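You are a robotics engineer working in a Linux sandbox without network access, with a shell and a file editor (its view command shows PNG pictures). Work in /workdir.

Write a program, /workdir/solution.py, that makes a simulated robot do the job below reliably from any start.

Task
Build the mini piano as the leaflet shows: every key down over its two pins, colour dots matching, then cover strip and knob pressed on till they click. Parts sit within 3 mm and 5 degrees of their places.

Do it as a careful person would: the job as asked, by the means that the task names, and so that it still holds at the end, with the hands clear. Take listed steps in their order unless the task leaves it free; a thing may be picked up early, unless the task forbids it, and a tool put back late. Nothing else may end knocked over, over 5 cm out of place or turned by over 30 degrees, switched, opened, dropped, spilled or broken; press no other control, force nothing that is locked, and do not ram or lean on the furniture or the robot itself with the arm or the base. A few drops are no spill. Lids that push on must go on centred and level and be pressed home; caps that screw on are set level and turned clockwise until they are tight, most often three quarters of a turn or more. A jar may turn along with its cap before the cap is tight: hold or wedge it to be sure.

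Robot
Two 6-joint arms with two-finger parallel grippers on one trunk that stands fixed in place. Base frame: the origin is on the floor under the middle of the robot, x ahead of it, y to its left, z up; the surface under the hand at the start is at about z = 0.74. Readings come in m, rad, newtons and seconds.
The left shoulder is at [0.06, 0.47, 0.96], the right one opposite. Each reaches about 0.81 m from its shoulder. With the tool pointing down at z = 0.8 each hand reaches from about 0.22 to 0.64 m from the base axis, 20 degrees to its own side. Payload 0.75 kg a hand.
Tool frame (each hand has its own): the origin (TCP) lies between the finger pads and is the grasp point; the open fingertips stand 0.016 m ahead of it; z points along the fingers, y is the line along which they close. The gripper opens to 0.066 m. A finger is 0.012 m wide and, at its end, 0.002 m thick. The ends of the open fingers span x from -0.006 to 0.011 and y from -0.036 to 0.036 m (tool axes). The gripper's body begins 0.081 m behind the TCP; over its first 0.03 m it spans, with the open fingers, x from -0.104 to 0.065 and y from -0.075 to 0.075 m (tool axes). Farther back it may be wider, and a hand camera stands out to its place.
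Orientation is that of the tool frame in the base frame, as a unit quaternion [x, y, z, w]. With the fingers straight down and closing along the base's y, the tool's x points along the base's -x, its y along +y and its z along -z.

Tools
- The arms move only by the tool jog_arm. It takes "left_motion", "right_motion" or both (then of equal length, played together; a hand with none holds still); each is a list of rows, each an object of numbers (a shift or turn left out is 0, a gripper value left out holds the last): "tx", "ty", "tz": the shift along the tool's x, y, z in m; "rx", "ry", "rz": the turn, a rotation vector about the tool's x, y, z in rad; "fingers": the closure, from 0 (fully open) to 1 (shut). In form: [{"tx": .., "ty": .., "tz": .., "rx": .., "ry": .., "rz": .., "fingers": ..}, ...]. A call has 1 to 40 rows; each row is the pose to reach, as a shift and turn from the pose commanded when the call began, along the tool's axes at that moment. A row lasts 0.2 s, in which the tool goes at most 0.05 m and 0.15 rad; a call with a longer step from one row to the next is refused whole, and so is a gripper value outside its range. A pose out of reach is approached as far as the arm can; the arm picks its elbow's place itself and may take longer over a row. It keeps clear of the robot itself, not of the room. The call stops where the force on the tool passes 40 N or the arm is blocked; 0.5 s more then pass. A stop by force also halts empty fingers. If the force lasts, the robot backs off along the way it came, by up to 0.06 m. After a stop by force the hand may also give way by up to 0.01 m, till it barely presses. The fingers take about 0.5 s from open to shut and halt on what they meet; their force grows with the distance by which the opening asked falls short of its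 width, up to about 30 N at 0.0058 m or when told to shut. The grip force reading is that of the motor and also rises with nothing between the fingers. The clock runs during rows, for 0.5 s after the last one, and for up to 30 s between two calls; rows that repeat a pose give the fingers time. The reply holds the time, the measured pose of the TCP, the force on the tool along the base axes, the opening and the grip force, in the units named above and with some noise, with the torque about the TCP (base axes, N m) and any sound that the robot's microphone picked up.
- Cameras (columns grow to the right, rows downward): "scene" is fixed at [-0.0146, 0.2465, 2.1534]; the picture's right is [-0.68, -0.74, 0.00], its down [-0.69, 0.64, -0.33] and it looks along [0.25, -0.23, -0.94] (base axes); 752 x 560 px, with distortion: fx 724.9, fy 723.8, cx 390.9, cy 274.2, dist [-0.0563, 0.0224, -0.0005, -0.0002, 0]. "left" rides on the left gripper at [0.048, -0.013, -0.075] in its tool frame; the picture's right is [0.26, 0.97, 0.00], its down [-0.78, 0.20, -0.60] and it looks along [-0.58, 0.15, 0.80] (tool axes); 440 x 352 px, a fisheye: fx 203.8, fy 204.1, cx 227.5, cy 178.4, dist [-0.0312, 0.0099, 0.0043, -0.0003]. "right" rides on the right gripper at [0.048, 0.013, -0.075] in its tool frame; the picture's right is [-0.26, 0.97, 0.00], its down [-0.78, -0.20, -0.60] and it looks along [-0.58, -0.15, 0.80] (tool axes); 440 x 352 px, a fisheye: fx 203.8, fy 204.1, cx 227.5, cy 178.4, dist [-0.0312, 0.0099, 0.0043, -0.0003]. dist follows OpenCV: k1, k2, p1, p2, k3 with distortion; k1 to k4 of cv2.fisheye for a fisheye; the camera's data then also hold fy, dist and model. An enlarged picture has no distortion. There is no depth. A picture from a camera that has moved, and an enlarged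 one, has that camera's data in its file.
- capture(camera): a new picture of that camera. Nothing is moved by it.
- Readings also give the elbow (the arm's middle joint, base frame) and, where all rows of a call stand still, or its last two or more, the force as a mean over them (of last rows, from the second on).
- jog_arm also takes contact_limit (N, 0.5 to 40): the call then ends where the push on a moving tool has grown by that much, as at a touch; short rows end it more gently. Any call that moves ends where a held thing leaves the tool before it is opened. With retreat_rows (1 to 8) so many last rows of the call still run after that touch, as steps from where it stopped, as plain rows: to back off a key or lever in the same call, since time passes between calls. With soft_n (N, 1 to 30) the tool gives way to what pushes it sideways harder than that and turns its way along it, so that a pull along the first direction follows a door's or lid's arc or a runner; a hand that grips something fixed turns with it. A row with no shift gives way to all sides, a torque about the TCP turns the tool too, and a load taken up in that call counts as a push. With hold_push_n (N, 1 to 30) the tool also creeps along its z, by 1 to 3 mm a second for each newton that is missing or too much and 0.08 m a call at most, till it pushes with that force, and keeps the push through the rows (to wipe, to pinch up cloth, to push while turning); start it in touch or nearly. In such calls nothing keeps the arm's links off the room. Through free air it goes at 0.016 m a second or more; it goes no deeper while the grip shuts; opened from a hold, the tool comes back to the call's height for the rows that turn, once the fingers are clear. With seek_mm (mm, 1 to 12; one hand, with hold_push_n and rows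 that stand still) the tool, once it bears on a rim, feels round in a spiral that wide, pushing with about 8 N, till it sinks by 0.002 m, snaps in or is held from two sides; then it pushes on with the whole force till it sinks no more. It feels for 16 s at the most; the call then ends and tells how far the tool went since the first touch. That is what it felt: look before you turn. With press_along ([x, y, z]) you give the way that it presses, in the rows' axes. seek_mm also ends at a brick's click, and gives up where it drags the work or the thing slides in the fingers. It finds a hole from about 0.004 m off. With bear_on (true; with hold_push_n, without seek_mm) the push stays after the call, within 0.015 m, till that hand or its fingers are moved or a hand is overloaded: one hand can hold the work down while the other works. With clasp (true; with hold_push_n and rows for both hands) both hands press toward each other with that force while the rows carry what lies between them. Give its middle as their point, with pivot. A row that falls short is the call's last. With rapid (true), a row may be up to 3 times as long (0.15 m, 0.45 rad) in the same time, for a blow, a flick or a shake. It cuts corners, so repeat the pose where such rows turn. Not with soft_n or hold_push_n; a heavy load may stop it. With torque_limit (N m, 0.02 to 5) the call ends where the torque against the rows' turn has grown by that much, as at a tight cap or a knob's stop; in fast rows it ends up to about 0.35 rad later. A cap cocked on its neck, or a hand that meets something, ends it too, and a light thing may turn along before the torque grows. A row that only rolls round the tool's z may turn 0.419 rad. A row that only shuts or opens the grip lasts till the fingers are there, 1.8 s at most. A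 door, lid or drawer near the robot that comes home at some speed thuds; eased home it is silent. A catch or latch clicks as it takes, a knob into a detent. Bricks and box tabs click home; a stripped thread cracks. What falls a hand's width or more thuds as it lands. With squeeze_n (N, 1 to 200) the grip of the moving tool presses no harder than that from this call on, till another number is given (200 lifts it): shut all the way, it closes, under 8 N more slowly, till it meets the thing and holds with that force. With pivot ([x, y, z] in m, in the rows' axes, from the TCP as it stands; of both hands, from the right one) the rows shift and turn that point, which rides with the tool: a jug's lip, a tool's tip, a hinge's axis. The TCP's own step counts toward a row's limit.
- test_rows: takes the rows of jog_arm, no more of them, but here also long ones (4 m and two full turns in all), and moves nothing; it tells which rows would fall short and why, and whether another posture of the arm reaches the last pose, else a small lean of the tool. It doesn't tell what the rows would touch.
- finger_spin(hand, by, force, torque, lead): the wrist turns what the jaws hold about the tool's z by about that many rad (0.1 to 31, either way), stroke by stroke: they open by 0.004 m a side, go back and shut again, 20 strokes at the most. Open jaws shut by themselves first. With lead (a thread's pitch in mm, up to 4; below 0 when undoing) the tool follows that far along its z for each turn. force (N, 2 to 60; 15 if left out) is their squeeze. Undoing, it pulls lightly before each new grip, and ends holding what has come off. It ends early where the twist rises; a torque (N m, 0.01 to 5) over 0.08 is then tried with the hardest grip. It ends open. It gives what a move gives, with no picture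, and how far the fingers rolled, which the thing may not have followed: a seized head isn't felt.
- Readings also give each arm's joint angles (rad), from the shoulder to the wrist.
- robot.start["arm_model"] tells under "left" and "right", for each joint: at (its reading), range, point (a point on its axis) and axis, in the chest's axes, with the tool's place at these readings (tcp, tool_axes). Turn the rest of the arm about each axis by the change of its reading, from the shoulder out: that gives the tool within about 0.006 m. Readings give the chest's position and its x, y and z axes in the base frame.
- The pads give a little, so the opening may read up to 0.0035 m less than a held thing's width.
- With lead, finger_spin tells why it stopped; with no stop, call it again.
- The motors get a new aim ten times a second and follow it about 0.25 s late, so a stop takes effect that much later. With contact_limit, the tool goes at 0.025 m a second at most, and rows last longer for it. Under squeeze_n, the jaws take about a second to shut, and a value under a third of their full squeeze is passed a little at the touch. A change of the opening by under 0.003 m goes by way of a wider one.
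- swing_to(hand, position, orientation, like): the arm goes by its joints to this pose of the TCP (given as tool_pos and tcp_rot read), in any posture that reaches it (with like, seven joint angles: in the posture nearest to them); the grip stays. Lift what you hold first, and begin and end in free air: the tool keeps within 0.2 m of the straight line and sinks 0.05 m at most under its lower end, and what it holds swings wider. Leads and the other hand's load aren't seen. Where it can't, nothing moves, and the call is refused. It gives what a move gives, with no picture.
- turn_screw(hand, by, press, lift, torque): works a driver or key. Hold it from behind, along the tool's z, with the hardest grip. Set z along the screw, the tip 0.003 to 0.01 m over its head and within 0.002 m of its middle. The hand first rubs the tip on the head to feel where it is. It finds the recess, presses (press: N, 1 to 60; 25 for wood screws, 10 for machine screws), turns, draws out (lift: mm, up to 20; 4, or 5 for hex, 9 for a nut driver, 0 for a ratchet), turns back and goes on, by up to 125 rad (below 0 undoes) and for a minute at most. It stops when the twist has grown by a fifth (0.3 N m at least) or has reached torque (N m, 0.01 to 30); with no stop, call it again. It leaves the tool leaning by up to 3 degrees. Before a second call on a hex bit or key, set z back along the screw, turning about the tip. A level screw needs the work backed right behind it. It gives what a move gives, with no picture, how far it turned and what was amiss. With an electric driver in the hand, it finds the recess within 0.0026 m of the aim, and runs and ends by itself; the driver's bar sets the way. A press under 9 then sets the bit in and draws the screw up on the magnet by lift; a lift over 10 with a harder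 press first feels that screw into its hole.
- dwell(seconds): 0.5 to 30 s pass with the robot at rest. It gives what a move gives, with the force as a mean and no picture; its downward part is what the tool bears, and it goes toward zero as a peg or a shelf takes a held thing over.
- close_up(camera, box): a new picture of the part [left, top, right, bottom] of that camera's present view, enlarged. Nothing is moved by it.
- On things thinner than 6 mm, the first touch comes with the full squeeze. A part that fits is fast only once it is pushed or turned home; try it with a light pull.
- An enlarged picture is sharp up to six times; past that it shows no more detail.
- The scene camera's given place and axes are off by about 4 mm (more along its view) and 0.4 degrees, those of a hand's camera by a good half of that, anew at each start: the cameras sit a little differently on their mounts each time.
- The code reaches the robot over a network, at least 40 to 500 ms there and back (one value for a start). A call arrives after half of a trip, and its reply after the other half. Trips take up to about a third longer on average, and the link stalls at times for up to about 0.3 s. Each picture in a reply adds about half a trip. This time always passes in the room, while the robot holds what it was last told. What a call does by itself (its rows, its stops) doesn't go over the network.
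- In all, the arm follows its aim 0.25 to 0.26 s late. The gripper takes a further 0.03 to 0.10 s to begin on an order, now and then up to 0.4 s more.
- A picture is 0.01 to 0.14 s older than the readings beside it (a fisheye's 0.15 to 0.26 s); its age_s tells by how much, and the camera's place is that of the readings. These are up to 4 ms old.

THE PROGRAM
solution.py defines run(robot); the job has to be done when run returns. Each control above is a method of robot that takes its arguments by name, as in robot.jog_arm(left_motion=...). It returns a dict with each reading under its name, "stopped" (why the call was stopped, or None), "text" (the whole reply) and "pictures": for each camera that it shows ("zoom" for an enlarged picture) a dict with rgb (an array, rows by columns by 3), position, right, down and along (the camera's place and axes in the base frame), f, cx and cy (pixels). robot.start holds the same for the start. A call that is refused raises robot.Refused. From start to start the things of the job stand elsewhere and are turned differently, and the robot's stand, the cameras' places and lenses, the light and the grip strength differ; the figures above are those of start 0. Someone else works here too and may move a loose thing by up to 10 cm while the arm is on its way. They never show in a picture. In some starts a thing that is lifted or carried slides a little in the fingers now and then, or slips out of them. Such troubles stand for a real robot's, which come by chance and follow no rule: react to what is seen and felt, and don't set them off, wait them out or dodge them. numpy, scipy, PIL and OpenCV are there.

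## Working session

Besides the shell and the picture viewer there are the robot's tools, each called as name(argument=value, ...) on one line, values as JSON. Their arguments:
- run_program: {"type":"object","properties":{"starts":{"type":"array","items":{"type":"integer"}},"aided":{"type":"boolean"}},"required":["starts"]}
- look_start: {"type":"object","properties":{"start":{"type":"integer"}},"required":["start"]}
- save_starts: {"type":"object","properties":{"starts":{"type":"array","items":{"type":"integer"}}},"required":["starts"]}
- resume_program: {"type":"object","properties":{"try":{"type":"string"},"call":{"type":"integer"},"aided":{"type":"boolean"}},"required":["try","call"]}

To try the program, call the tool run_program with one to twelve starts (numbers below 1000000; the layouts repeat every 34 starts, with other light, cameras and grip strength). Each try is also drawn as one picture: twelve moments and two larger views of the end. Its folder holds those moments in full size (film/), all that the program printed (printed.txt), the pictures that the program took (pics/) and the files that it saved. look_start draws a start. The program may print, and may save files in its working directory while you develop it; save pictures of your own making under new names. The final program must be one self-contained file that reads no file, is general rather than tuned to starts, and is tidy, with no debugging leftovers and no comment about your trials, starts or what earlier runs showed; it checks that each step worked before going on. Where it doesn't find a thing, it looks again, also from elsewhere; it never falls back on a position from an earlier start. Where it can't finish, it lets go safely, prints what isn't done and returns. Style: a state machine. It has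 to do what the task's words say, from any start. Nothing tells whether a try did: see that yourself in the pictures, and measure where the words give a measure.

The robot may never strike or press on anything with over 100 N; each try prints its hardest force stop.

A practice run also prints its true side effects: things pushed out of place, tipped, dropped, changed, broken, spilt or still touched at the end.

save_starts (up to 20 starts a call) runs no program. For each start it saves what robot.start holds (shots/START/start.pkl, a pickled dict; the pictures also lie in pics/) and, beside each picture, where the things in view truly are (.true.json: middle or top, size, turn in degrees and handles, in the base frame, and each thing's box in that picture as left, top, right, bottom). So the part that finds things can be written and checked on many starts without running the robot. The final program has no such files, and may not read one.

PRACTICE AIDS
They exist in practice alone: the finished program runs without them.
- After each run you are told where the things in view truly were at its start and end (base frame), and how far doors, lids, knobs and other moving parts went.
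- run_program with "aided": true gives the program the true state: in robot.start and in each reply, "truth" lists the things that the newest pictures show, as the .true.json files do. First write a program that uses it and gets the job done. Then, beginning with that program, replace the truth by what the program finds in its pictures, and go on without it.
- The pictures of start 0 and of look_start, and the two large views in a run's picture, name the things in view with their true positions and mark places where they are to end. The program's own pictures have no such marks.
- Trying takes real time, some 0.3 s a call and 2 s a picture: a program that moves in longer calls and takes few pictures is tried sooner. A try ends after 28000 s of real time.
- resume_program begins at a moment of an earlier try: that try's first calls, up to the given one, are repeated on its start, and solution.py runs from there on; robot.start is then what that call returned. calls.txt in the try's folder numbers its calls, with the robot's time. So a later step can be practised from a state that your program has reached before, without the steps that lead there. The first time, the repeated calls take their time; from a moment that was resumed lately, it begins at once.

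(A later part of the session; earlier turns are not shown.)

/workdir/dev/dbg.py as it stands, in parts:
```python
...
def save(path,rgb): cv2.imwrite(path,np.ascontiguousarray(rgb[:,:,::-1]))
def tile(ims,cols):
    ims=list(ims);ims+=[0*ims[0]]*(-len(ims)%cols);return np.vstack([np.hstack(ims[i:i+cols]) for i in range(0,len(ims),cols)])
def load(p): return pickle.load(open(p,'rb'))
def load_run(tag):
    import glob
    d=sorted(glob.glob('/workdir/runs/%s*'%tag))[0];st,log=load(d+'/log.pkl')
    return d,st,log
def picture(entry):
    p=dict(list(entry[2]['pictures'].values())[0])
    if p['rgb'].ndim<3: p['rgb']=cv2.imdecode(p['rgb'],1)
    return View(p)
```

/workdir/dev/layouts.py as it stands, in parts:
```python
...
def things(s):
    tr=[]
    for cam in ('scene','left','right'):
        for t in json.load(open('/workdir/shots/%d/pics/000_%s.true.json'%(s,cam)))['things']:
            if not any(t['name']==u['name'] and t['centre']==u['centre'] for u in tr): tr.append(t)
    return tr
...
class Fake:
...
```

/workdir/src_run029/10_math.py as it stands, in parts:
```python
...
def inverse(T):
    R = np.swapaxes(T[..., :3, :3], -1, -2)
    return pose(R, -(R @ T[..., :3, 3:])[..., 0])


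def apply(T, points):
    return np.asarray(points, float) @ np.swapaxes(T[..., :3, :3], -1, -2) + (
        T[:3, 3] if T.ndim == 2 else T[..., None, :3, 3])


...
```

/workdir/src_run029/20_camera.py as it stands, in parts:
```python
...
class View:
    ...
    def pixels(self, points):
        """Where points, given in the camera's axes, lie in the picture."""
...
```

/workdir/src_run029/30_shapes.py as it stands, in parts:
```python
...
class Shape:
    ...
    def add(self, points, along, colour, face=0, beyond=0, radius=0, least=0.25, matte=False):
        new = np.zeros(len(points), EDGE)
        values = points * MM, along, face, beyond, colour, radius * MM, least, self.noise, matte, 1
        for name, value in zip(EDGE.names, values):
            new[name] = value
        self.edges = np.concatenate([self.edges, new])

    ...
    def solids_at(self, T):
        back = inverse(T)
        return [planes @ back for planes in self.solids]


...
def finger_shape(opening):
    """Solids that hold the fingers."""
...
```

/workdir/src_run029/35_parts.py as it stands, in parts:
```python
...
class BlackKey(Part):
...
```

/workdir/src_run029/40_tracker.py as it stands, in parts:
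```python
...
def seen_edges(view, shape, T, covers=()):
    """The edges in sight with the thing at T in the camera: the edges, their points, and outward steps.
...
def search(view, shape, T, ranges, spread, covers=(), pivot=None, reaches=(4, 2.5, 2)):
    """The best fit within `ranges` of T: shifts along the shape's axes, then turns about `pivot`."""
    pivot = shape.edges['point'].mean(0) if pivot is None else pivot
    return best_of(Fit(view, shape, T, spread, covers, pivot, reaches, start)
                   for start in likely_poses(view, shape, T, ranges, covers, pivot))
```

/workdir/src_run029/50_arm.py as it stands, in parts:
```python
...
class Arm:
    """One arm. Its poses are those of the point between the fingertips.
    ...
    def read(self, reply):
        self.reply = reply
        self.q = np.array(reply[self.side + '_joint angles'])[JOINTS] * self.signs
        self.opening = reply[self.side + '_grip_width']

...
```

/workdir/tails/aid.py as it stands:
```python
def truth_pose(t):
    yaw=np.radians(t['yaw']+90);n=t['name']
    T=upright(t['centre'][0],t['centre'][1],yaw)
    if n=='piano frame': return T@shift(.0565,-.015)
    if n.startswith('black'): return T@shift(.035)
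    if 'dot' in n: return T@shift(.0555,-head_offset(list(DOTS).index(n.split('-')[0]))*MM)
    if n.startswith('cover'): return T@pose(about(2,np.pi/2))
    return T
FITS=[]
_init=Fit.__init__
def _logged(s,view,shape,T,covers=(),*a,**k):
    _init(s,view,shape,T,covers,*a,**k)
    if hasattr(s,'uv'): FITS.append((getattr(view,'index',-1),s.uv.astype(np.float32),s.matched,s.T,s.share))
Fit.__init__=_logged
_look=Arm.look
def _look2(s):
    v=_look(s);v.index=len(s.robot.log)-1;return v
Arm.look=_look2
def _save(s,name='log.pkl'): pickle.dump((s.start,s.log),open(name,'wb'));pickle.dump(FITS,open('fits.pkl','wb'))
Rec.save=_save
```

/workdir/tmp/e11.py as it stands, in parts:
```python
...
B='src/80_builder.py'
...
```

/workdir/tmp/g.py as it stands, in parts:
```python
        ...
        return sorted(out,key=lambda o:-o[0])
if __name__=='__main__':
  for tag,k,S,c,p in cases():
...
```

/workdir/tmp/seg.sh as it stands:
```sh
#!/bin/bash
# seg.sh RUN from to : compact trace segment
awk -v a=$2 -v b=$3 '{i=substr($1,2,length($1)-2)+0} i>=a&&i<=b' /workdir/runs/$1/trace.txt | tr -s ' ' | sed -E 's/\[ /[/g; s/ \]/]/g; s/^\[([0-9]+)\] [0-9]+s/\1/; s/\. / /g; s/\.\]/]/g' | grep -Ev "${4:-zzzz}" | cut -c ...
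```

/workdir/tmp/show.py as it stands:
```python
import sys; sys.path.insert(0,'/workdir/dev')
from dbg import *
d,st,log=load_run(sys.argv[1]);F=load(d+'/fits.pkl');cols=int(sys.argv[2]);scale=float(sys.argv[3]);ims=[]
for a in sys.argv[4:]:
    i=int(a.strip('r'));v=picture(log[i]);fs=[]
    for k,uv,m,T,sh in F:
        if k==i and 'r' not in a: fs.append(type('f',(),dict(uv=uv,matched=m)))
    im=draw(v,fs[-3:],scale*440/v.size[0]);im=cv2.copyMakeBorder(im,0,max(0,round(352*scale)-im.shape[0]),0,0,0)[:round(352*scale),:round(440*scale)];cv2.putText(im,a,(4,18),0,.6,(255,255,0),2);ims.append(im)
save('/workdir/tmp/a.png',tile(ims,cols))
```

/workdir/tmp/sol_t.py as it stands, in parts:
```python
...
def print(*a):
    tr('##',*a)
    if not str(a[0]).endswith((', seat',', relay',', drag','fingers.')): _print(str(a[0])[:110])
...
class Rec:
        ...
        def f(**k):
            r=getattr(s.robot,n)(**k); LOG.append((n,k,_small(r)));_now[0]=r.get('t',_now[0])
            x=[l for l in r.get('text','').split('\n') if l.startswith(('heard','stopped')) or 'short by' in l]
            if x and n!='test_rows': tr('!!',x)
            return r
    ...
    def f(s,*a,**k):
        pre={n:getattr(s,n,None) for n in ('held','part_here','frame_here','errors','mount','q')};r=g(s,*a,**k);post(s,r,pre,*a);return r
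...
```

View /workdir/tmp/a.png

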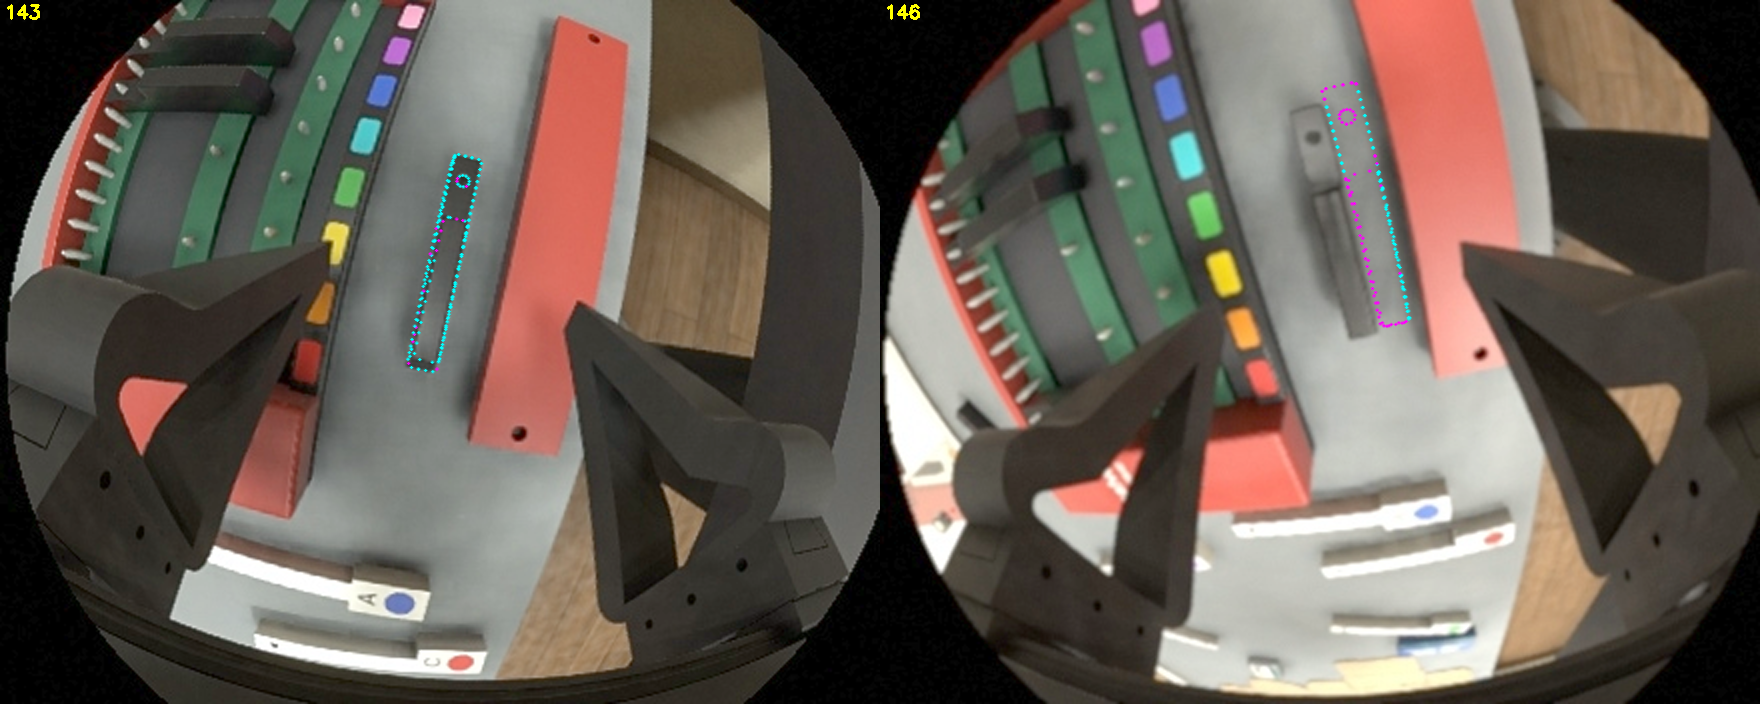

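```bash
cd /workdir
cat dev/layouts.py tmp/plan5.py; bash tmp/seg.sh 029_start190 526 600 "ERR|frame 0|cal 0|rival|meas|-> [a-z_]*$"
```

```text
import json
from dbg import *
exec(open('/workdir/tails/aid.py').read().split('FITS')[0])
def things(s):
    tr=[]
    for cam in ('scene','left','right'):
        for t in json.load(open('/workdir/shots/%d/pics/000_%s.true.json'%(s,cam)))['things']:
            if not any(t['name']==u['name'] and t['centre']==u['centre'] for u in tr): tr.append(t)
    return tr
def bench_of(s):
    tr=things(s);B=Bench();f=[t for t in tr if 'frame' in t['name']]
    if f: B.frame=truth_pose(f[0])
    else:
        st=load('/workdir/shots/%d/start.pkl'%s);v=View(st['pictures']['scene']);red=TopView(v,v.T,.046);red=red.red()
        k=(stamp([(-78,78,81,126),(-78,78,-126,-111),(72,80,-110,80)],0));sc=cv2.filter2D(red,-1,k)
        c=max([(x,y) for x in (.363,.413,.463) for y in (-.082,-.132,-.182,-.232)],key=lambda c:grown(sc,.008)[cells(*np.array(c))]);B.frame=upright(c[0]+.0565,c[1]-.015,0)
    bl=sorted([t for t in tr if t['name'].startswith('black')],key=lambda t:-t['centre'][1])
    for p in B.parts:
        m=[bl.pop(0)] if p.step==0 and bl else [t for t in tr if t['name'].split('-')[0].replace('volume ','').split()[0]==p.name.split()[0] and p.step]
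        p.pose=truth_pose(m[0]) if m else None
    cx,cy=B.frame[:2,3]-(.0565,-.015);X,Y=np.moveaxis(MAP_XY,-1,0)
    B.right_end=cy-.54;B.fixed=np.maximum(B.fixed,(Y<cy-.55)*1.);B.fixed=np.maximum(B.fixed,np.clip((X-cx-.225)*1.6,0,.26)*(abs(Y-cy)<.24))
    B.bare=(B.fixed==0)&(Y<.3)
    return B
class Fake:
    def __init__(s,st): s.start=st
# planner with perturbed poses / arm errors / realistic bare map.  plan5.py seed starts...
import sys,time; sys.path.insert(0,'/workdir/dev')
from layouts import *
seed=int(sys.argv[1])
for s in map(int,sys.argv[2:]):
    rng=np.random.default_rng(seed*100+s)
    B=bench_of(s);R=Fake(load('shots/%d/start.pkl'%s));arms=[Arm(R,'right'),Arm(R,'left')];out=[];t0=time.time();n=0
    for a in arms: a.errors=rng.normal(size=9)*np.sqrt(np.diag(a.doubt))*.8
    cx,cy=B.frame[:2,3]-(.0565,-.015);X,Y=np.moveaxis(MAP_XY,-1,0)
    G=shift(*rng.normal(size=2)*.005);B.frame=G@B.frame
    for p in B.parts:
        if p.pose is None: p.placed=True
        else: p.pose=G@shift(*rng.normal(size=2)*.0015)@p.pose
    B.bare=(B.fixed==0)&(Y<cy+.42)&(X>cx-.21)&~(grown(footprint(B.frame_corners()),.01)>0)
    for p in B.missing(): B.bare&=~(grown(footprint(apply(p.pose,p.corners)),.007)>0)
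    while B.missing():
        due=[p for p in B.due() if p.handlings<5];due.sort(key=lambda p:-p.handlings)
        P=next_plan(B,arms,due) if due else None;c=''
        if P is None and due: P=cheapest(clearing_plans(B,arms,due));c='CLEAR-'
        if P is None: out.append('STUCK '+B.due()[0].name);B.due()[0].placed=True;continue
        p=P.part;p.handlings+=1;g=P.grip[:3,1];n+=1;B.bare=B.bare_without(p)
        if c or P.cost>5.5 or p.handlings>2: out.append(c+'%s%s:%s%.0f%s'%(P.arm.side[0].upper(),P.way[0],p.name[:3],P.cost,'/%.1f,%.1f'%(abs(g[2]),abs(g[0])) if abs(g[1])<.999 and P.way!='drag' else ''))
        if P.way=='seat': p.placed=True
        else: p.pose=shift(*rng.normal(size=2)*.002)@P.goal
    print(seed,s,n,'%.0fs'%(time.time()-t0),' '.join(out),flush=True)
531 unfound []
533 sight 1.00/80 [1.3 -1.5 0.8 -0 0.2 1.5] tip [62.6 0.1 -73.7]
533 @@ inspected pink key False (array([356.3, -474.6, 748]), array([0., 0., -10]))
533 ## pink key: right arm, relay
533 -> approach cost 12.2 grip [-68 0 9.9] z [1.2 0 9.9] x 1.0 src [302.7 -460.5] goal [336.2 -420.2]
535 sight 1.00/118 [-1.4 -2.1 1.7 2.5 0.4 2.6] tip [2 3.1 -61.2]
535 cal 1.00 [-1.4 -2.1 1.7 2.5 0.4 2.6] -> [-1.2 -2 1.5 2.6 0.7 2.8]
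537 sight 0.99/73 [1.1 0.6 -1 0.5 1 -2.2] tip [-1.1 -1.2 -21.3]
539 sight 1.00/69 [1.4 0.4 0 0.3 0.7 -2] tip [-0.4 0.1 1.1]
542 load 0.91/55 [0.4 0.5 -0.1 0.3 0.9 -1.1] at [-68.8 -0.6 11.1] w 21.6
544 load 1.00/55 [0 -0.2 0.3 -0.5 -0.8 -0.7] at [-68.8 -0.4 10.8] w 21.6
550 sight 1.00/80 [-1.8 -1.3 1.8 0.3 0.8 -1.1] tip [2.5 -1.5 -59.8]
550 ## pink key: right arm, relay
550 -> approach cost 9.3 grip [-18 -0 7.6] z [-5.2 -0 8.5] x -1.0 src [337.7 -423.3] goal [346 -440.3]
552 sight 1.00/104 [2.2 3.1 0.7 -2.5 0.4 0.3] tip [-1.9 -2.3 -61]
552 cal 1.00 [2.2 3.1 0.7 -2.5 0.4 0.3] -> [2.2 2.9 0.7 -2.3 0.6 0.2]
554 sight 1.00/80 [-0.2 0.2 -0.1 -0.4 1.9 -0.2] tip [-0.8 0.9 -20.5]
556 sight 1.00/67 [0 -0.2 -0 0 -0.3 0.2] tip [-0.1 2.6 -0.8]
559 load 0.86/59 [0.2 -0.2 -0.3 -0.1 0.7 8] at [-18.3 0.4 7.1] w 22.1
561 load 0.86/57 [-1.1 0.1 0.1 0.2 0.6 1.1] at [-17.2 0.3 7] w 22.1
567 sight 0.78/58 [0.7 1.2 -1.1 -31.8 0.9 1.7] tip [56.6 -3.3 0.7]
567 ## pink key: right arm, relay
567 -> approach cost 4.3 grip [-18 0 8.4] z [-5.2 0 -8.5] x -1.0 src [348.9 -441.2] goal [336.2 -420.2]
572 sight 0.66/56 [2.5 2.9 1.1 -7.4 -0.1 1.5] tip [57.7 -3 -0.2]
574 sight 0.75/59 [-0.2 0.2 1.9 -1.1 -0.3 2.3] tip [40.7 -0.9 -1.8]
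576 sight 0.59/99 [-1.2 -0 -0.5 -2.4 0.5 0] tip [0.7 0.3 1.4]
579 load 0.68/76 [-1 0.8 0.1 -0.1 1 4.4] at [-16.3 -0.8 9.6] w 22.2
581 load 0.46/76 [0 -0.2 -0.2 0.4 -0.9 1.2] at [-16.3 -0.6 9.8] w 22.2
587 sight 0.74/108 [1.1 -0.7 -0.7 -0.2 -1.1 -4.7] tip [-1.2 -2.6 64.3]
587 ## pink key: right arm, seat
587 -> approach cost 0.1 grip [-94 -0 9.6] z [1.2 -0 -9.9] x 1.0 src [338.5 -419.2] goal [519 -274.5]
589 sight 0.71/98 [-1.6 2.4 -0.2 -0 0.1 -0.8] tip [2.3 -1.1 60.3]
591 sight 0.75/81 [-0.2 -0.7 -0.6 -0.1 -0.3 3.2] tip [0.3 0.9 19.5]
593 sight 0.74/77 [-0 0.5 -0.3 -0.1 -0.7 1.3] tip [0.1 -0.4 1]
596 load 0.68/63 [1 -0.4 -0 0.1 -0.5 -0.9] at [-94.9 0.3 10.7] w 21.7
598 load 0.68/63 [-0 0.1 0.1 0.1 -0.4 -0.5] at [-94.8 0.2 10.6] w 21.7
600 load 0.68/63 [0.1 -0 0.1 0.1 -0.4 0.2] at [-94.9 0.2 10.6] w 21.7
```

```bash
cd /workdir; bash tmp/seg.sh 029_start191 206 260 "ERR|frame 0|cal 0|rival|-> [a-z_]*$" | grep -v "meas .* 0\.[0-5]" | head -50; echo; bash tmp/seg.sh 029_start197 258 380 "ERR|frame 0|cal 0|rival|-> [a-z_]*$|load" | grep -Ev "meas .* 0\.[0-5]|meas [^4]|meas 416" | head -70
```

```text
206 ## black key: left arm, relay
206 -> approach cost 6.0 grip [-28 0 12.1] z [-5.2 2.4 -8.2] x -1.0 src [580.1 50.7] goal [274 43.6]
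209 sight 0.86/153 [-0 -1 -2.3 -0.1 -0.1 -11.2] tip [1.1 -2.3 61]
211 sight 0.86/146 [0.4 0.6 0.6 0 0.2 -1.2] tip [-0.1 -0.3 27.2]
213 sight 0.91/165 [0.3 -0.4 -0.7 0.9 -0.3 0.4] tip [-1.3 -0.1 0.1]
216 load 0.78/109 [-1.1 2 -0.2 113.5 -0.2 1.1] at [-28.2 -0.6 12.5] w 11.5
221 load 0.80/108 [0 0.1 0.1 0.1 -0.3 1.7] at [-28.2 -0.6 12.5] w 11.5
227 sight 0.89/174 [0 -1 -0.4 -0.4 -0.1 44.4] tip [-0.7 0.2 60.3]
227 ## black key: right arm, seat
227 -> approach cost 0.1 grip [-45 0 9.6] z [1.2 -0 -9.9] x 1.0 src [276 42.8] goal [522 -144]
230 sight 0.92/164 [-4.3 0.5 -0.6 0.1 -0.1 4.6] tip [4.8 0.9 60.8]
232 sight 0.84/141 [0.5 0.5 -0 -0.1 -0 3.6] tip [0.1 0.8 29.3]
234 sight 0.86/146 [-0.4 -0.7 0 -1 -0 -3.2] tip [-1.1 0.4 -1]
237 load 0.81/128 [0.1 0.1 -0.2 0.3 -0.1 0.1] at [-46.2 -0.1 8.7] w 12.0
241 load 0.84/128 [-0.1 -0.1 -0.1 0.2 0.1 -0.8] at [-46.1 -0 8.8] w 12.0
243 load 0.78/128 [-0.1 -0.1 0 0.1 0.1 -1] at [-46.1 0.1 8.8] w 12.0
245 load 0.73/128 [0.2 -0 0 0 -0 0.1] at [-46.3 0.1 8.7] w 12.0
247 load 0.72/128 [-0.4 0 -0.1 -0 0 0.7] at [-45.9 0.1 8.8] w 12.0
254 meas 476 0.72 [400 -262]
254 meas 476 0.70 [400.9 -241.5]
255 meas 476 0.64 [626.6 176.3]
257 unfound []
259 sight 0.74/82 [-2.1 0.3 -0.1 -0.1 0 -5.1] tip None
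259 @@ inspected black key False (array([435 , -261.5, 753.5]), array([0., 0., 10]))
259 ## GAVE UP black key
259 ## orange key: right arm, seat
259 -> approach cost 0.1 grip [-94 0 9.6] z [-1.2 -0 -9.9] x 1.0 src [583.5 -380.1] goal [521.7 -88.6]

258 sight 0.82/148 [-0.5 0 -2 -0.3 -0.1 0.3] tip [1.3 -1.8 58.6]
258 ## black key: right arm, seat
258 -> approach cost 0.7 grip [-45 0 11.2] z [4.1 -0 -9.1] x 1.0 src [428.9 111.2] goal [470.6 -145.1]
261 sight 0.84/199 [-1.5 -1.3 -1.2 -0.5 -0 -14.6] tip [-0.5 -0.2 58.8]
263 sight 0.77/171 [0.8 1.1 0.1 -0 -0.4 -1.4] tip [-2.4 1.4 22.9]
265 sight 0.72/156 [0.2 -1 -0.2 -0.2 0.1 0.6] tip [-0 1.3 2.3]
267 sight 0.87/148 [0.3 -0.4 -0.1 -0.9 -0.1 4.7] tip [-1.9 -2 0.8]
285 ## black key: right arm, relay
285 -> approach cost 6.1 grip [-74 0 7.5] z [2.5 1.2 -9.6] x -1.0 src [314.3 -467] goal [382 -513.5]
288 sight 0.92/156 [11.4 17.1 -0.6 0.7 -0 0.1] tip [-13.8 -15.5 61.8]
288 ## black key: right arm, seat
288 -> approach cost 0.1 grip [-45 0 9.6] z [1.2 -0 -9.9] x 1.0 src [323.9 -482.6] goal [470.4 -198.8]
290 sight 0.77/204 [-2 2.5 -3.1 0.9 -0.1 18.8] tip [1 0.7 63]
292 sight 0.70/173 [-0.6 -0.7 0.2 0.1 -0 -3.5] tip [0.1 0.6 28.8]
294 sight 0.77/146 [-0.1 0.4 0.7 -0.4 0.4 -1.9] tip [-0.2 1 -0.7]
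314 ## black key: right arm, seat
314 -> approach cost 0.1 grip [-45 0 9.6] z [1.2 -0 -9.9] x 1.0 src [326.5 -483.6] goal [470.5 -172]
316 sight 0.04/164 [-13.4 -14.7 1.7 0 0 32.2] tip [13.6 16.1 58.6]
316 unfound ['black key']
322 unfound ['black key']
329 unfound ['black key']
331 meas 476 0.61 [263.2 -439.3]
331 unfound ['black key']
333 meas 476 0.65 [477.4 -278.7]
333 meas 476 0.60 [419.4 -279.2]
333 unfound ['black key']
335 unfound ['black key']
337 meas 476 0.65 [298.4 -370.1]
337 meas 476 0.69 [428.9 -389.3]
337 unfound ['black key']
339 meas 476 0.65 [442.1 264]
339 meas 476 0.68 [374.3 31.8]
339 unfound ['black key']
341 meas 476 0.60 [887 -321]
341 unfound ['black key']
344 meas 476 0.64 [388.2 26]
344 meas 476 0.85 [328.3 256.7]
344 meas 476 0.60 [328.3 275.6]
344 unfound []
346 sight 0.75/55 [-15.4 12.1 0.7 -0.1 0.1 11.5] tip [44.5 -28 -71.2]
346 @@ inspected black key False (array([363.1, 252.6, 753.5]), array([0., 0., -10]))
346 ## black key: left arm, relay
346 -> approach cost 12.4 grip [-10 0 9.9] z [1.2 0 9.9] x 1.0 src [328.3 256.7] goal [381 169.5]
348 sight 0.71/55 [-17 9.9 -0.6 0 0.1 12] tip [17.3 -9.3 -60.6]
348 ## black key: left arm, relay
348 -> approach cost 12.3 grip [-10 0 9.9] z [1.2 0 9.9] x 1.0 src [346.4 264.5] goal [357.3 270.8]
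350 sight 0.75/55 [-8.8 0.1 -1.5 -0 -0.1 0.4] tip [9.1 -1.6 -58.8]
352 sight 0.67/55 [0.2 0.2 0.1 0.1 0.1 -0.4] tip [-0.1 -0.8 -22.1]
354 sight 0.63/57 [-0.3 -0.2 0.1 -0.1 0.1 0.8] tip [-1.8 -0.9 -0.9]
355 ## Trouble in grasp: the fingers missed the black key
362 meas 476 0.65 [376.4 -12.3]
364 unfound ['black key']
371 unfound ['black key']
373 meas 476 0.88 [265.9 -505.4]
373 unfound []
375 sight 0.53/144 [15.3 -3.8 -0.9 -0.4 -0 71.5] tip [-19 24.6 74.1]
375 @@ inspected black key False (array([265 , -470.4, 753.5]), array([0., 0., 10]))
375 ## black key: right arm, relay
375 -> approach cost 4.6 grip [-30 0 18.8] z [1.2 -1.4 -9.8] x -1.0 src [265.9 -505.4] goal [310 -513.5]
377 sight 0.43/154 [2.5 -6.2 0.7 -0.2 0 36.3] tip [-1.8 9.4 59.8]
377 unfound ['black key']
```

```bash
cd /workdir; ls runs/029_start197 | head -20; bash tmp/seg.sh 029_start197 0 50 | grep -E "meas 476|unfound"; python3 -c "
import sys; sys.path.insert(0,'dev')
from layouts import *
print([t['centre'] for t in things(27) if 'black' in t['name']]);print([t['centre'] for t in things(25) if 'black' in t['name']])"; grep -n -A12 "def truth_pose" tails/aid.py; sed -n 1,110p src/45_finder.py
```

```text
calls.txt
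film
film.png
fits.pkl
log.pkl
moves.pkl
pics
printed.txt
solution.py
trace.txt
22 meas 476 0.90 [301.1 159.8]
23 meas 476 0.86 [387.9 259]
24 meas 476 0.81 [544.7 3.8]
25 meas 476 0.34 [334.1 -96.9]
26 meas 476 0.48 [369.8 13.4]
27 meas 476 0.29 [373.8 16.6]
28 meas 476 0.28 [626.4 42.3]
29 meas 476 0.40 [641.3 -110.9]
30 meas 476 0.42 [460.7 252.3]
31 meas 476 0.40 [648.8 -177.9]
32 meas 476 0.78 [314.3 -467]
33 meas 476 0.35 [633.7 -39.1]
33 unfound ['black key', 'orange key', 'cover strip']
40 meas 476 0.35 [529.8 11.8]
41 meas 476 0.50 [314.6 -466.9]
42 meas 476 0.29 [322 -4.4]
43 meas 476 0.37 [304.2 -459.2]
43 unfound ['black key', 'orange key', 'cover strip']
[[0.355, 0.253, 0.753], [0.56, -0.031, 0.753], [0.338, 0.156, 0.753], [0.299, -0.37, 0.753], [0.334, -0.447, 0.753]]
[[0.508, 0.198, 0.753], [0.607, -0.071, 0.753], [0.664, 0.186, 0.753], [0.313, -0.467, 0.753], [0.338, -0.334, 0.753]]
1:def truth_pose(t):
2-    yaw=np.radians(t['yaw']+90);n=t['name']
3-    T=upright(t['centre'][0],t['centre'][1],yaw)
4-    if n=='piano frame': return T@shift(.0565,-.015)
5-    if n.startswith('black'): return T@shift(.035)
6-    if 'dot' in n: return T@shift(.0555,-head_offset(list(DOTS).index(n.split('-')[0]))*MM)
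7-    if n.startswith('cover'): return T@pose(about(2,np.pi/2))
8-    return T
9-FITS=[]
10-_init=Fit.__init__
11-def _logged(s,view,shape,T,covers=(),*a,**k):
12-    _init(s,view,shape,T,covers,*a,**k)
13-    if hasattr(s,'uv'): FITS.append((getattr(view,'index',-1),s.uv.astype(np.float32),s.matched,s.T,s.share))
# ---------------------------------------------------------------- finding things on the table

CELL = 2.5 * MM
MAP_CORNER = np.array([0.1, -0.85])
MAP_SIZE = (320, 600)
MAP_XY = MAP_CORNER + CELL * np.moveaxis(np.indices(MAP_SIZE), 0, -1)
HALF_TURNS = np.arange(24) * np.pi / 24


def stamp(rectangles, yaw):
    """A kernel that averages over rectangles, given in millimetres, turned by yaw."""
    half = int(max(np.hypot(max(-x0, x1), max(-y0, y1)) for x0, x1, y0, y1 in rectangles) * MM / CELL) + 1
    x, y = np.tensordot(about(2, -yaw)[:2, :2], np.mgrid[-half:half + 1, -half:half + 1] * CELL / MM, 1)
    inside = lambda v, low, high: np.clip(np.minimum(v - low, high - v) * MM / CELL + 0.5, 0, 1)
    kernel = sum(inside(x, x0, x1) * inside(y, y0, y1) for x0, x1, y0, y1 in rectangles)
    return (kernel / kernel.sum()).astype(np.float32)


def bar_pattern(length, width, gap):
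    """A bar, and the four sides of a border round it."""
    x, y = length / 2, width / 2
    return ([(-x, x, -y, y)], [(-x, x, y + gap, y + gap + 7)], [(-x, x, -y - gap - 7, -y - gap)],
            [(x + gap, x + gap + 10, -y, y)], [(-x - gap - 10, -x - gap, -y, y)])


def peaks(feature, pattern, yaws, least, apart):
    """Poses, best first, at which a feature fills the pattern's first region and none of its others."""
    best, heading = np.zeros(MAP_SIZE, np.float32), np.zeros(MAP_SIZE)
    for yaw in yaws:
        inside, *around = (cv2.filter2D(feature, -1, stamp(region, yaw)) for region in pattern)
        score = inside - np.max(around, 0) / 2 - np.mean(around, 0)
        heading[score > best] = yaw
        best = np.maximum(best, score)
    while best.max() > least:
        cell = np.unravel_index(best.argmax(), MAP_SIZE)
        T = upright(*MAP_XY[cell], heading[cell])
        yield T
        best[np.all(np.abs((MAP_XY - T[:2, 3]) @ T[:2, :2]) < np.array(apart) * MM, -1)] = 0


class TopView:
    """A picture laid out flat at some height, and compared with the table's own colour."""

    def __init__(self, view, camera, height, covers=()):
        points = apply(inverse(camera), np.dstack([MAP_XY, np.full(MAP_SIZE, TABLE_Z + height)]))
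        uv = view.pixels(points)
        steep = camera[2, 3] - TABLE_Z > 0.4 * np.linalg.norm(points, axis=-1)
        self.seen = view.shows(uv) & (points[..., 2] > 0) & steep
        self.seen[self.seen] = ~hidden(points[self.seen], np.zeros(3), covers)
        logs = np.log(sample(view.rgb.astype(np.float32), uv) + 8)
        middle = self.seen & (np.abs(MAP_XY - (0.42, -0.15)) < (0.2, 0.45)).all(-1)
        ground = np.median(logs[middle if middle.any() else self.seen], 0)
        for tolerance in (0.3, 0.2, 0.15):
            self.compare(logs - ground)
            weight = (self.seen & (np.abs(self.light) < tolerance) & (self.tint < 0.1))[..., None] + 1e-3
            blurred = cv2.GaussianBlur(np.dstack([np.where(weight > 1, logs, ground) * weight, weight])[::4, ::4],
                                       (0, 0), 5)
            ground = cv2.resize(blurred[..., :3] / blurred[..., 3:], MAP_SIZE[::-1])
        self.compare(logs - ground)
        self.bare = self.seen & (np.abs(self.light + 0.05) < 0.25) & (self.tint < 0.12)

    def compare(self, change):
        self.light = change.mean(-1)
        self.tint = np.linalg.norm(change - self.light[..., None], axis=-1)
        self.redness = change[..., 0] - change[..., 1:].mean(-1)

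    def ramp(self, value, low, high):
        return (np.clip((value - low) / (high - low), 0, 1) * self.seen).astype(np.float32)

    def white(self):
        return self.ramp(self.light, 0.15, 0.45)

    def dark(self):
        return self.ramp(-self.light, 0.08, 0.5) * self.ramp(-self.tint, -0.4, -0.2)

    def red(self):
        return self.ramp(self.redness, 0.3, 0.7)

    # What parts look like, as `peaks` takes it.

    def white_bars(self):
        white, dots = self.white() * self.ramp(-self.tint, -0.4, -0.25), self.ramp(self.tint, 0.2, 0.4)
        return np.maximum(white, dots * (1 - self.red())), bar_pattern(126, 11, 14), HALF_TURNS, 0.4, (100, 16)

    def dark_bars(self):
        return self.dark(), bar_pattern(88, 12, 14), HALF_TURNS, 0.12, (75, 20)

    def red_bars(self):
        return self.red(), bar_pattern(216, 30, 14), HALF_TURNS, 0.3, (150, 40)

    def white_spots(self):
        return self.white(), bar_pattern(9, 9, 8), [0], 0.3, (20, 20)

    def dark_spots(self):
        return self.dark(), bar_pattern(12, 12, 14), [0], 0.3, (25, 25)


def read_dot(view, bar):
    """Which key a white bar in the camera is, and where its dot lies along the bar's axes."""
    patch = grid(np.arange(-76, 77, 1.5), np.arange(-13.5, 14, 1.5), [KEY_HEIGHT]) * MM
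    rgb = sample(view.smooth, view.pixels(apply(bar, patch))[None])[0]
    rgb /= np.median(rgb[np.argsort(-rgb.min(1))[:300]], 0) + 1
    chroma = rgb - rgb.mean(1, keepdims=True)
    vivid = np.argsort(-np.linalg.norm(chroma, axis=1))[:45]
    colour = np.median(rgb[vivid], 0)
    dots = np.array(list(DOTS.values())) / KEY_WHITE
    hue = unit(dots - dots.mean(1, keepdims=True)) - unit(colour - colour.mean())
    unlike = np.linalg.norm(hue, axis=1) + 0.5 * np.linalg.norm(dots - colour, axis=1)
    index = unlike.argmin() if np.ptp(colour) > 0.15 else None
    return index, np.median(patch[vivid], 0)
```

```bash
cd /workdir; bash tmp/seg.sh 029_start197 44 80 | grep -E "meas 476 0.[5-9]|unfound" ; cat > tmp/crop.py <<'EOF'
# crop.py RUN x y idx... : crops round a table point
import sys; sys.path.insert(0,'/workdir/dev')
from dbg import *
d,st,log=load_run(sys.argv[1]);P=np.array([float(sys.argv[2]),float(sys.argv[3]),.753]);ims=[]
for i in map(int,sys.argv[4:]):
    v=picture(log[i]);l=apply(inverse(v.T),P);uv=v.pixels(l);h=.085*v.f[0]/np.linalg.norm(l)
    M=np.array([[2*h/300,0,uv[0]-h],[0,2*h/300,uv[1]-h]]);im=cv2.warpAffine((255*(v.rgb/255)**.7).astype(np.uint8),M,(300,300),flags=cv2.WARP_INVERSE_MAP|cv2.INTER_CUBIC)
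    cv2.putText(im,str(i),(4,18),0,.6,(255,255,0),2);ims.append(im)
save('/workdir/tmp/a.png',tile(ims,min(5,len(ims))))
EOF
python3 - <<'EOF'
import sys; sys.path.insert(0,'/workdir/dev')
from dbg import *
d,st,log=load_run('029_start197');print([(i,e[1]['camera']) for i,e in enumerate(log[:80]) if e[0]=='capture'],[(i,e[1]['camera']) for i,e in enumerate(log) if e[0]=='capture' and 316<i<340])
EOF
```

```text
55 meas 476 0.88 [323.9 -482.6]
55 unfound ['orange key', 'cover strip']
57 unfound []
[(4, 'scene'), (35, 'scene'), (45, 'right'), (47, 'right'), (50, 'right'), (53, 'right'), (55, 'right'), (57, 'right'), (60, 'left'), (63, 'left'), (65, 'left'), (67, 'left'), (69, 'left'), (71, 'left'), (73, 'left'), (76, 'left'), (78, 'left')] [(318, 'scene'), (324, 'scene'), (331, 'right'), (333, 'right'), (335, 'right'), (337, 'right'), (339, 'right')]
```

```bash
cd /workdir; python3 tmp/crop.py 029_start197 .299 -.37 4 35 32 41 55 57 318 331 333 337; cp tmp/a.png tmp/b.png; python3 tmp/show.py 029_start197 3 1.4 32 55 57
```

```text
(no output)
```

View /workdir/tmp/b.png

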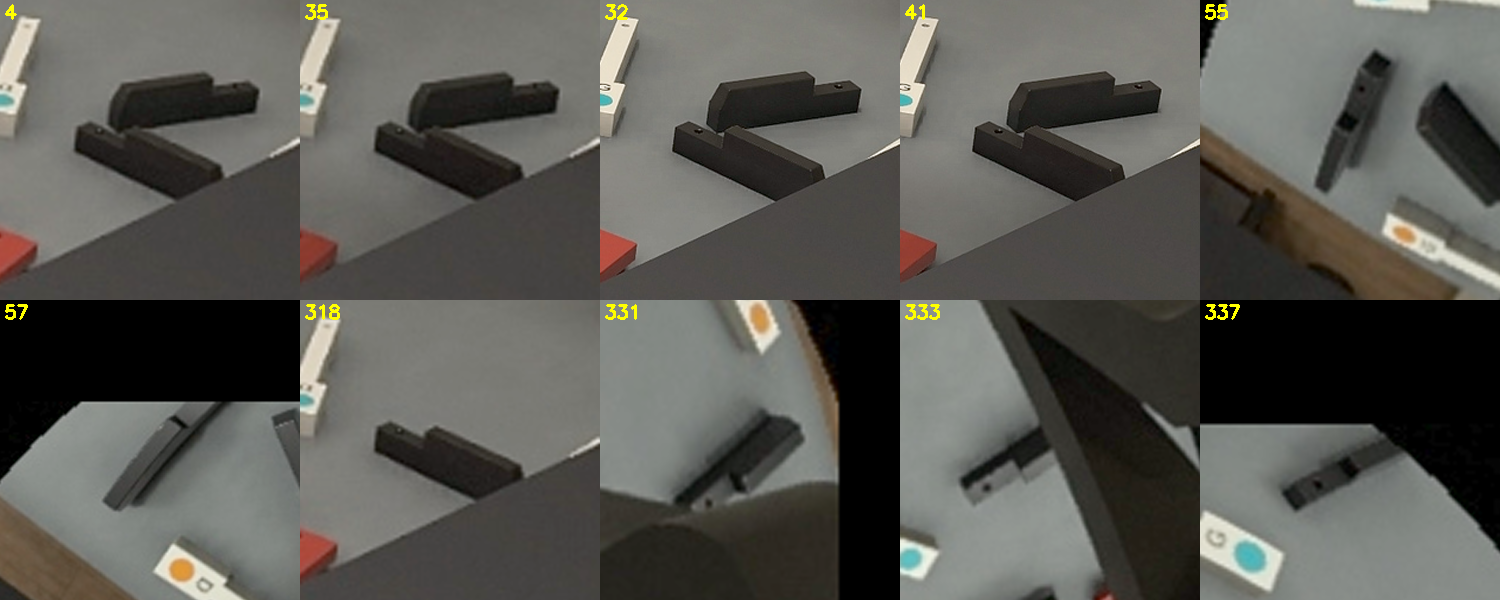

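View /workdir/tmp/a.png

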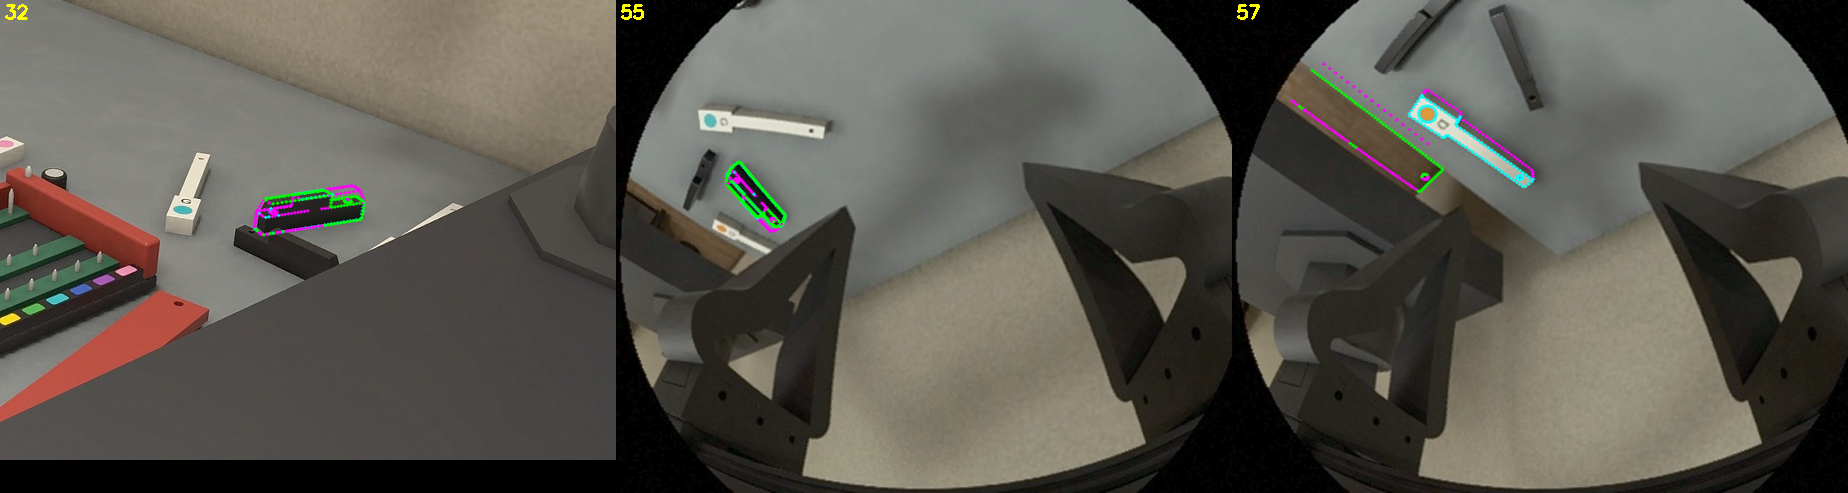

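```bash
cd /workdir; cat > tmp/bk_set.py <<'EOF'
# collects black-key fits from logs: (run, idx, kind, T, share, world middle, label, picture, opening)
import sys,re,glob; sys.path.insert(0,'/workdir/dev')
from layouts import *
key=BlackKey(1);OUT=[]
for d in sorted(sum([glob.glob('/workdir/runs/%s_*'%t) for t in ('020','021','023','026','027','028','029')],[])):
    n=int(d.split('start')[1]);st,log=load(d+'/log.pkl');F=load(d+'/fits.pkl')
    known=[np.array(t['centre'][:2]) for t in things(n%34) if t['name'].startswith('black')]
    state=part='';lines=open(d+'/trace.txt').read().split('\n');by={}
    for f in F: by.setdefault(f[0],[]).append(f)
    for l in lines:
        m=re.match(r'\[\S+\] \S+ -> (\w+)',l)
        if m: state=m.group(1)
        m=re.search(r'## (\w+).*: (left|right) arm',l)
        if m: part=m.group(1)
        a=re.match(r'\[(\d+)\] \S+  sight ([\d.]+)/(\d+)',l);b=re.match(r'\[(\d+)\] \S+    meas 476 ([\d.]+) \[([^\]]*)\]',l)
        if a and part=='black' and state in('approach','check_spot'):
            i=int(a.group(1));c=[f for f in by.get(i,[]) if abs(f[4]-float(a.group(2)))<.006 and len(f[1])==int(a.group(3))];kind=state
        elif b and float(b.group(2))>.45:
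            i=int(b.group(1));p=list(log[i][2]['pictures'].values())[0] if log[i][2].get('pictures') else None
            if p is None: continue
            C=picture(log[i]).T;xy=np.array(b.group(3).split(),float)/1e3;kind='scene' if log[i][0]=='close_up' else 'hand'
            c=sorted([f for f in by.get(i,[]) if f[4]>=float(b.group(2))-.006 and np.linalg.norm((C@f[3])[:2,3]-xy)<(.0003 if kind=='scene' else .05)],key=lambda f:abs(f[4]-float(b.group(2))))
            if c and kind=='hand' and c[0][4]-float(b.group(2))>.006: c=[]
        else: continue
        if not c: continue
        f=c[0];v=picture(log[i]);W=v.T@f[3]
        if kind=='hand': W[:2,3]=xy
        mid=apply(W,key.middle)[:2]
        if kind=='check_spot': known.append(mid)
        gap=min(np.linalg.norm(mid-k) for k in known)
        cam=log[i][1]['camera'];op=None if cam=='scene' else next(e[2][cam+'_grip_width'] for e in log[i::-1] if cam+'_grip_width' in e[2])
        OUT.append(dict(tag=d[-12:].strip('/')[1:3]+'_%d:%d'%(n,i),run=d,kind=kind,T=f[3],share=f[4],gap=gap,up=W[2,:3],entry=log[i],cam=cam,opening=op,mount=None if cam=='scene' else Arm(Fake(st),cam).mount))
pickle.dump(OUT,open('/workdir/tmp/bk.pkl','wb'))
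import collections
print(collections.Counter((o['kind'],o['gap']<.035,o['up'][2]>.7) for o in OUT))
EOF
time OMP_NUM_THREADS=1 python3 tmp/bk_set.py
cat > tmp/bk_show.py <<'EOF'
import sys; sys.path.insert(0,'/workdir/dev')
from dbg import *
key=BlackKey(1);S=load('/workdir/tmp/bk.pkl')
def covers(o): return [] if o['cam']=='scene' else finger_shape(o['opening']).solids_at(inverse(o['mount']))
def crop(o,text='',T=None,N=190):
    T=o['T'] if T is None else T
    v=picture(o['entry']);uv=v.pixels(apply(T,key.corners));c=uv.mean(0);h=np.abs(uv-c).max()*1.35
    M=np.array([[2*h/N,0,c[0]-h],[0,2*h/N,c[1]-h]]);im=cv2.warpAffine((255*(v.rgb/255)**.7).astype(np.uint8),M,(N,N),flags=cv2.WARP_INVERSE_MAP|cv2.INTER_CUBIC)
    for u in v.pixels(apply(T,seen_edges(v,key.shape,T,covers(o))[1]))[::2]:
        x,y=((u-c+h)*N/2/h).round().astype(int);im[y,x]=(0,255,255)
    cv2.putText(im,o['tag'],(2,11),0,.4,(255,255,0),1);cv2.putText(im,'%.2f %s'%(o['share'],text),(2,N-4),0,.4,(255,255,0),1);return im
if __name__=='__main__':
    A=[o for o in S if (o['gap']>.035 or o['up'][2]<.7) and o['share']>.66 and o['kind'] in('scene','hand')];seen=set();B=[]
    for o in A:
        k=(o['run'],round(o['gap'],2),o['kind'])
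        if k not in seen: seen.add(k);B.append(o)
    print(len(B));save('/workdir/tmp/a.png',tile([crop(o,'%.0f'%o['up'][2]) for o in B[:50]],10))
EOF
python3 tmp/bk_show.py
```

```text
Counter({('approach', np.True_, np.True_): 393, ('scene', np.True_, np.True_): 195, ('check_spot', np.True_, np.True_): 120, ('hand', np.False_, np.False_): 106, ('scene', np.False_, np.True_): 93, ('scene', np.False_, np.False_): 80, ('hand', np.False_, np.True_): 72, ('hand', np.True_, np.True_): 26, ('approach', np.False_, np.False_): 23, ('hand', np.True_, np.False_): 15, ('scene', np.True_, np.False_): 8, ('approach', np.False_, np.True_): 4, ('approach', np.True_, np.False_): 4, ('check_spot', np.True_, np.False_): 2})
40
real	0m42.550s
user	0m37.123s
sys	0m1.907s
```

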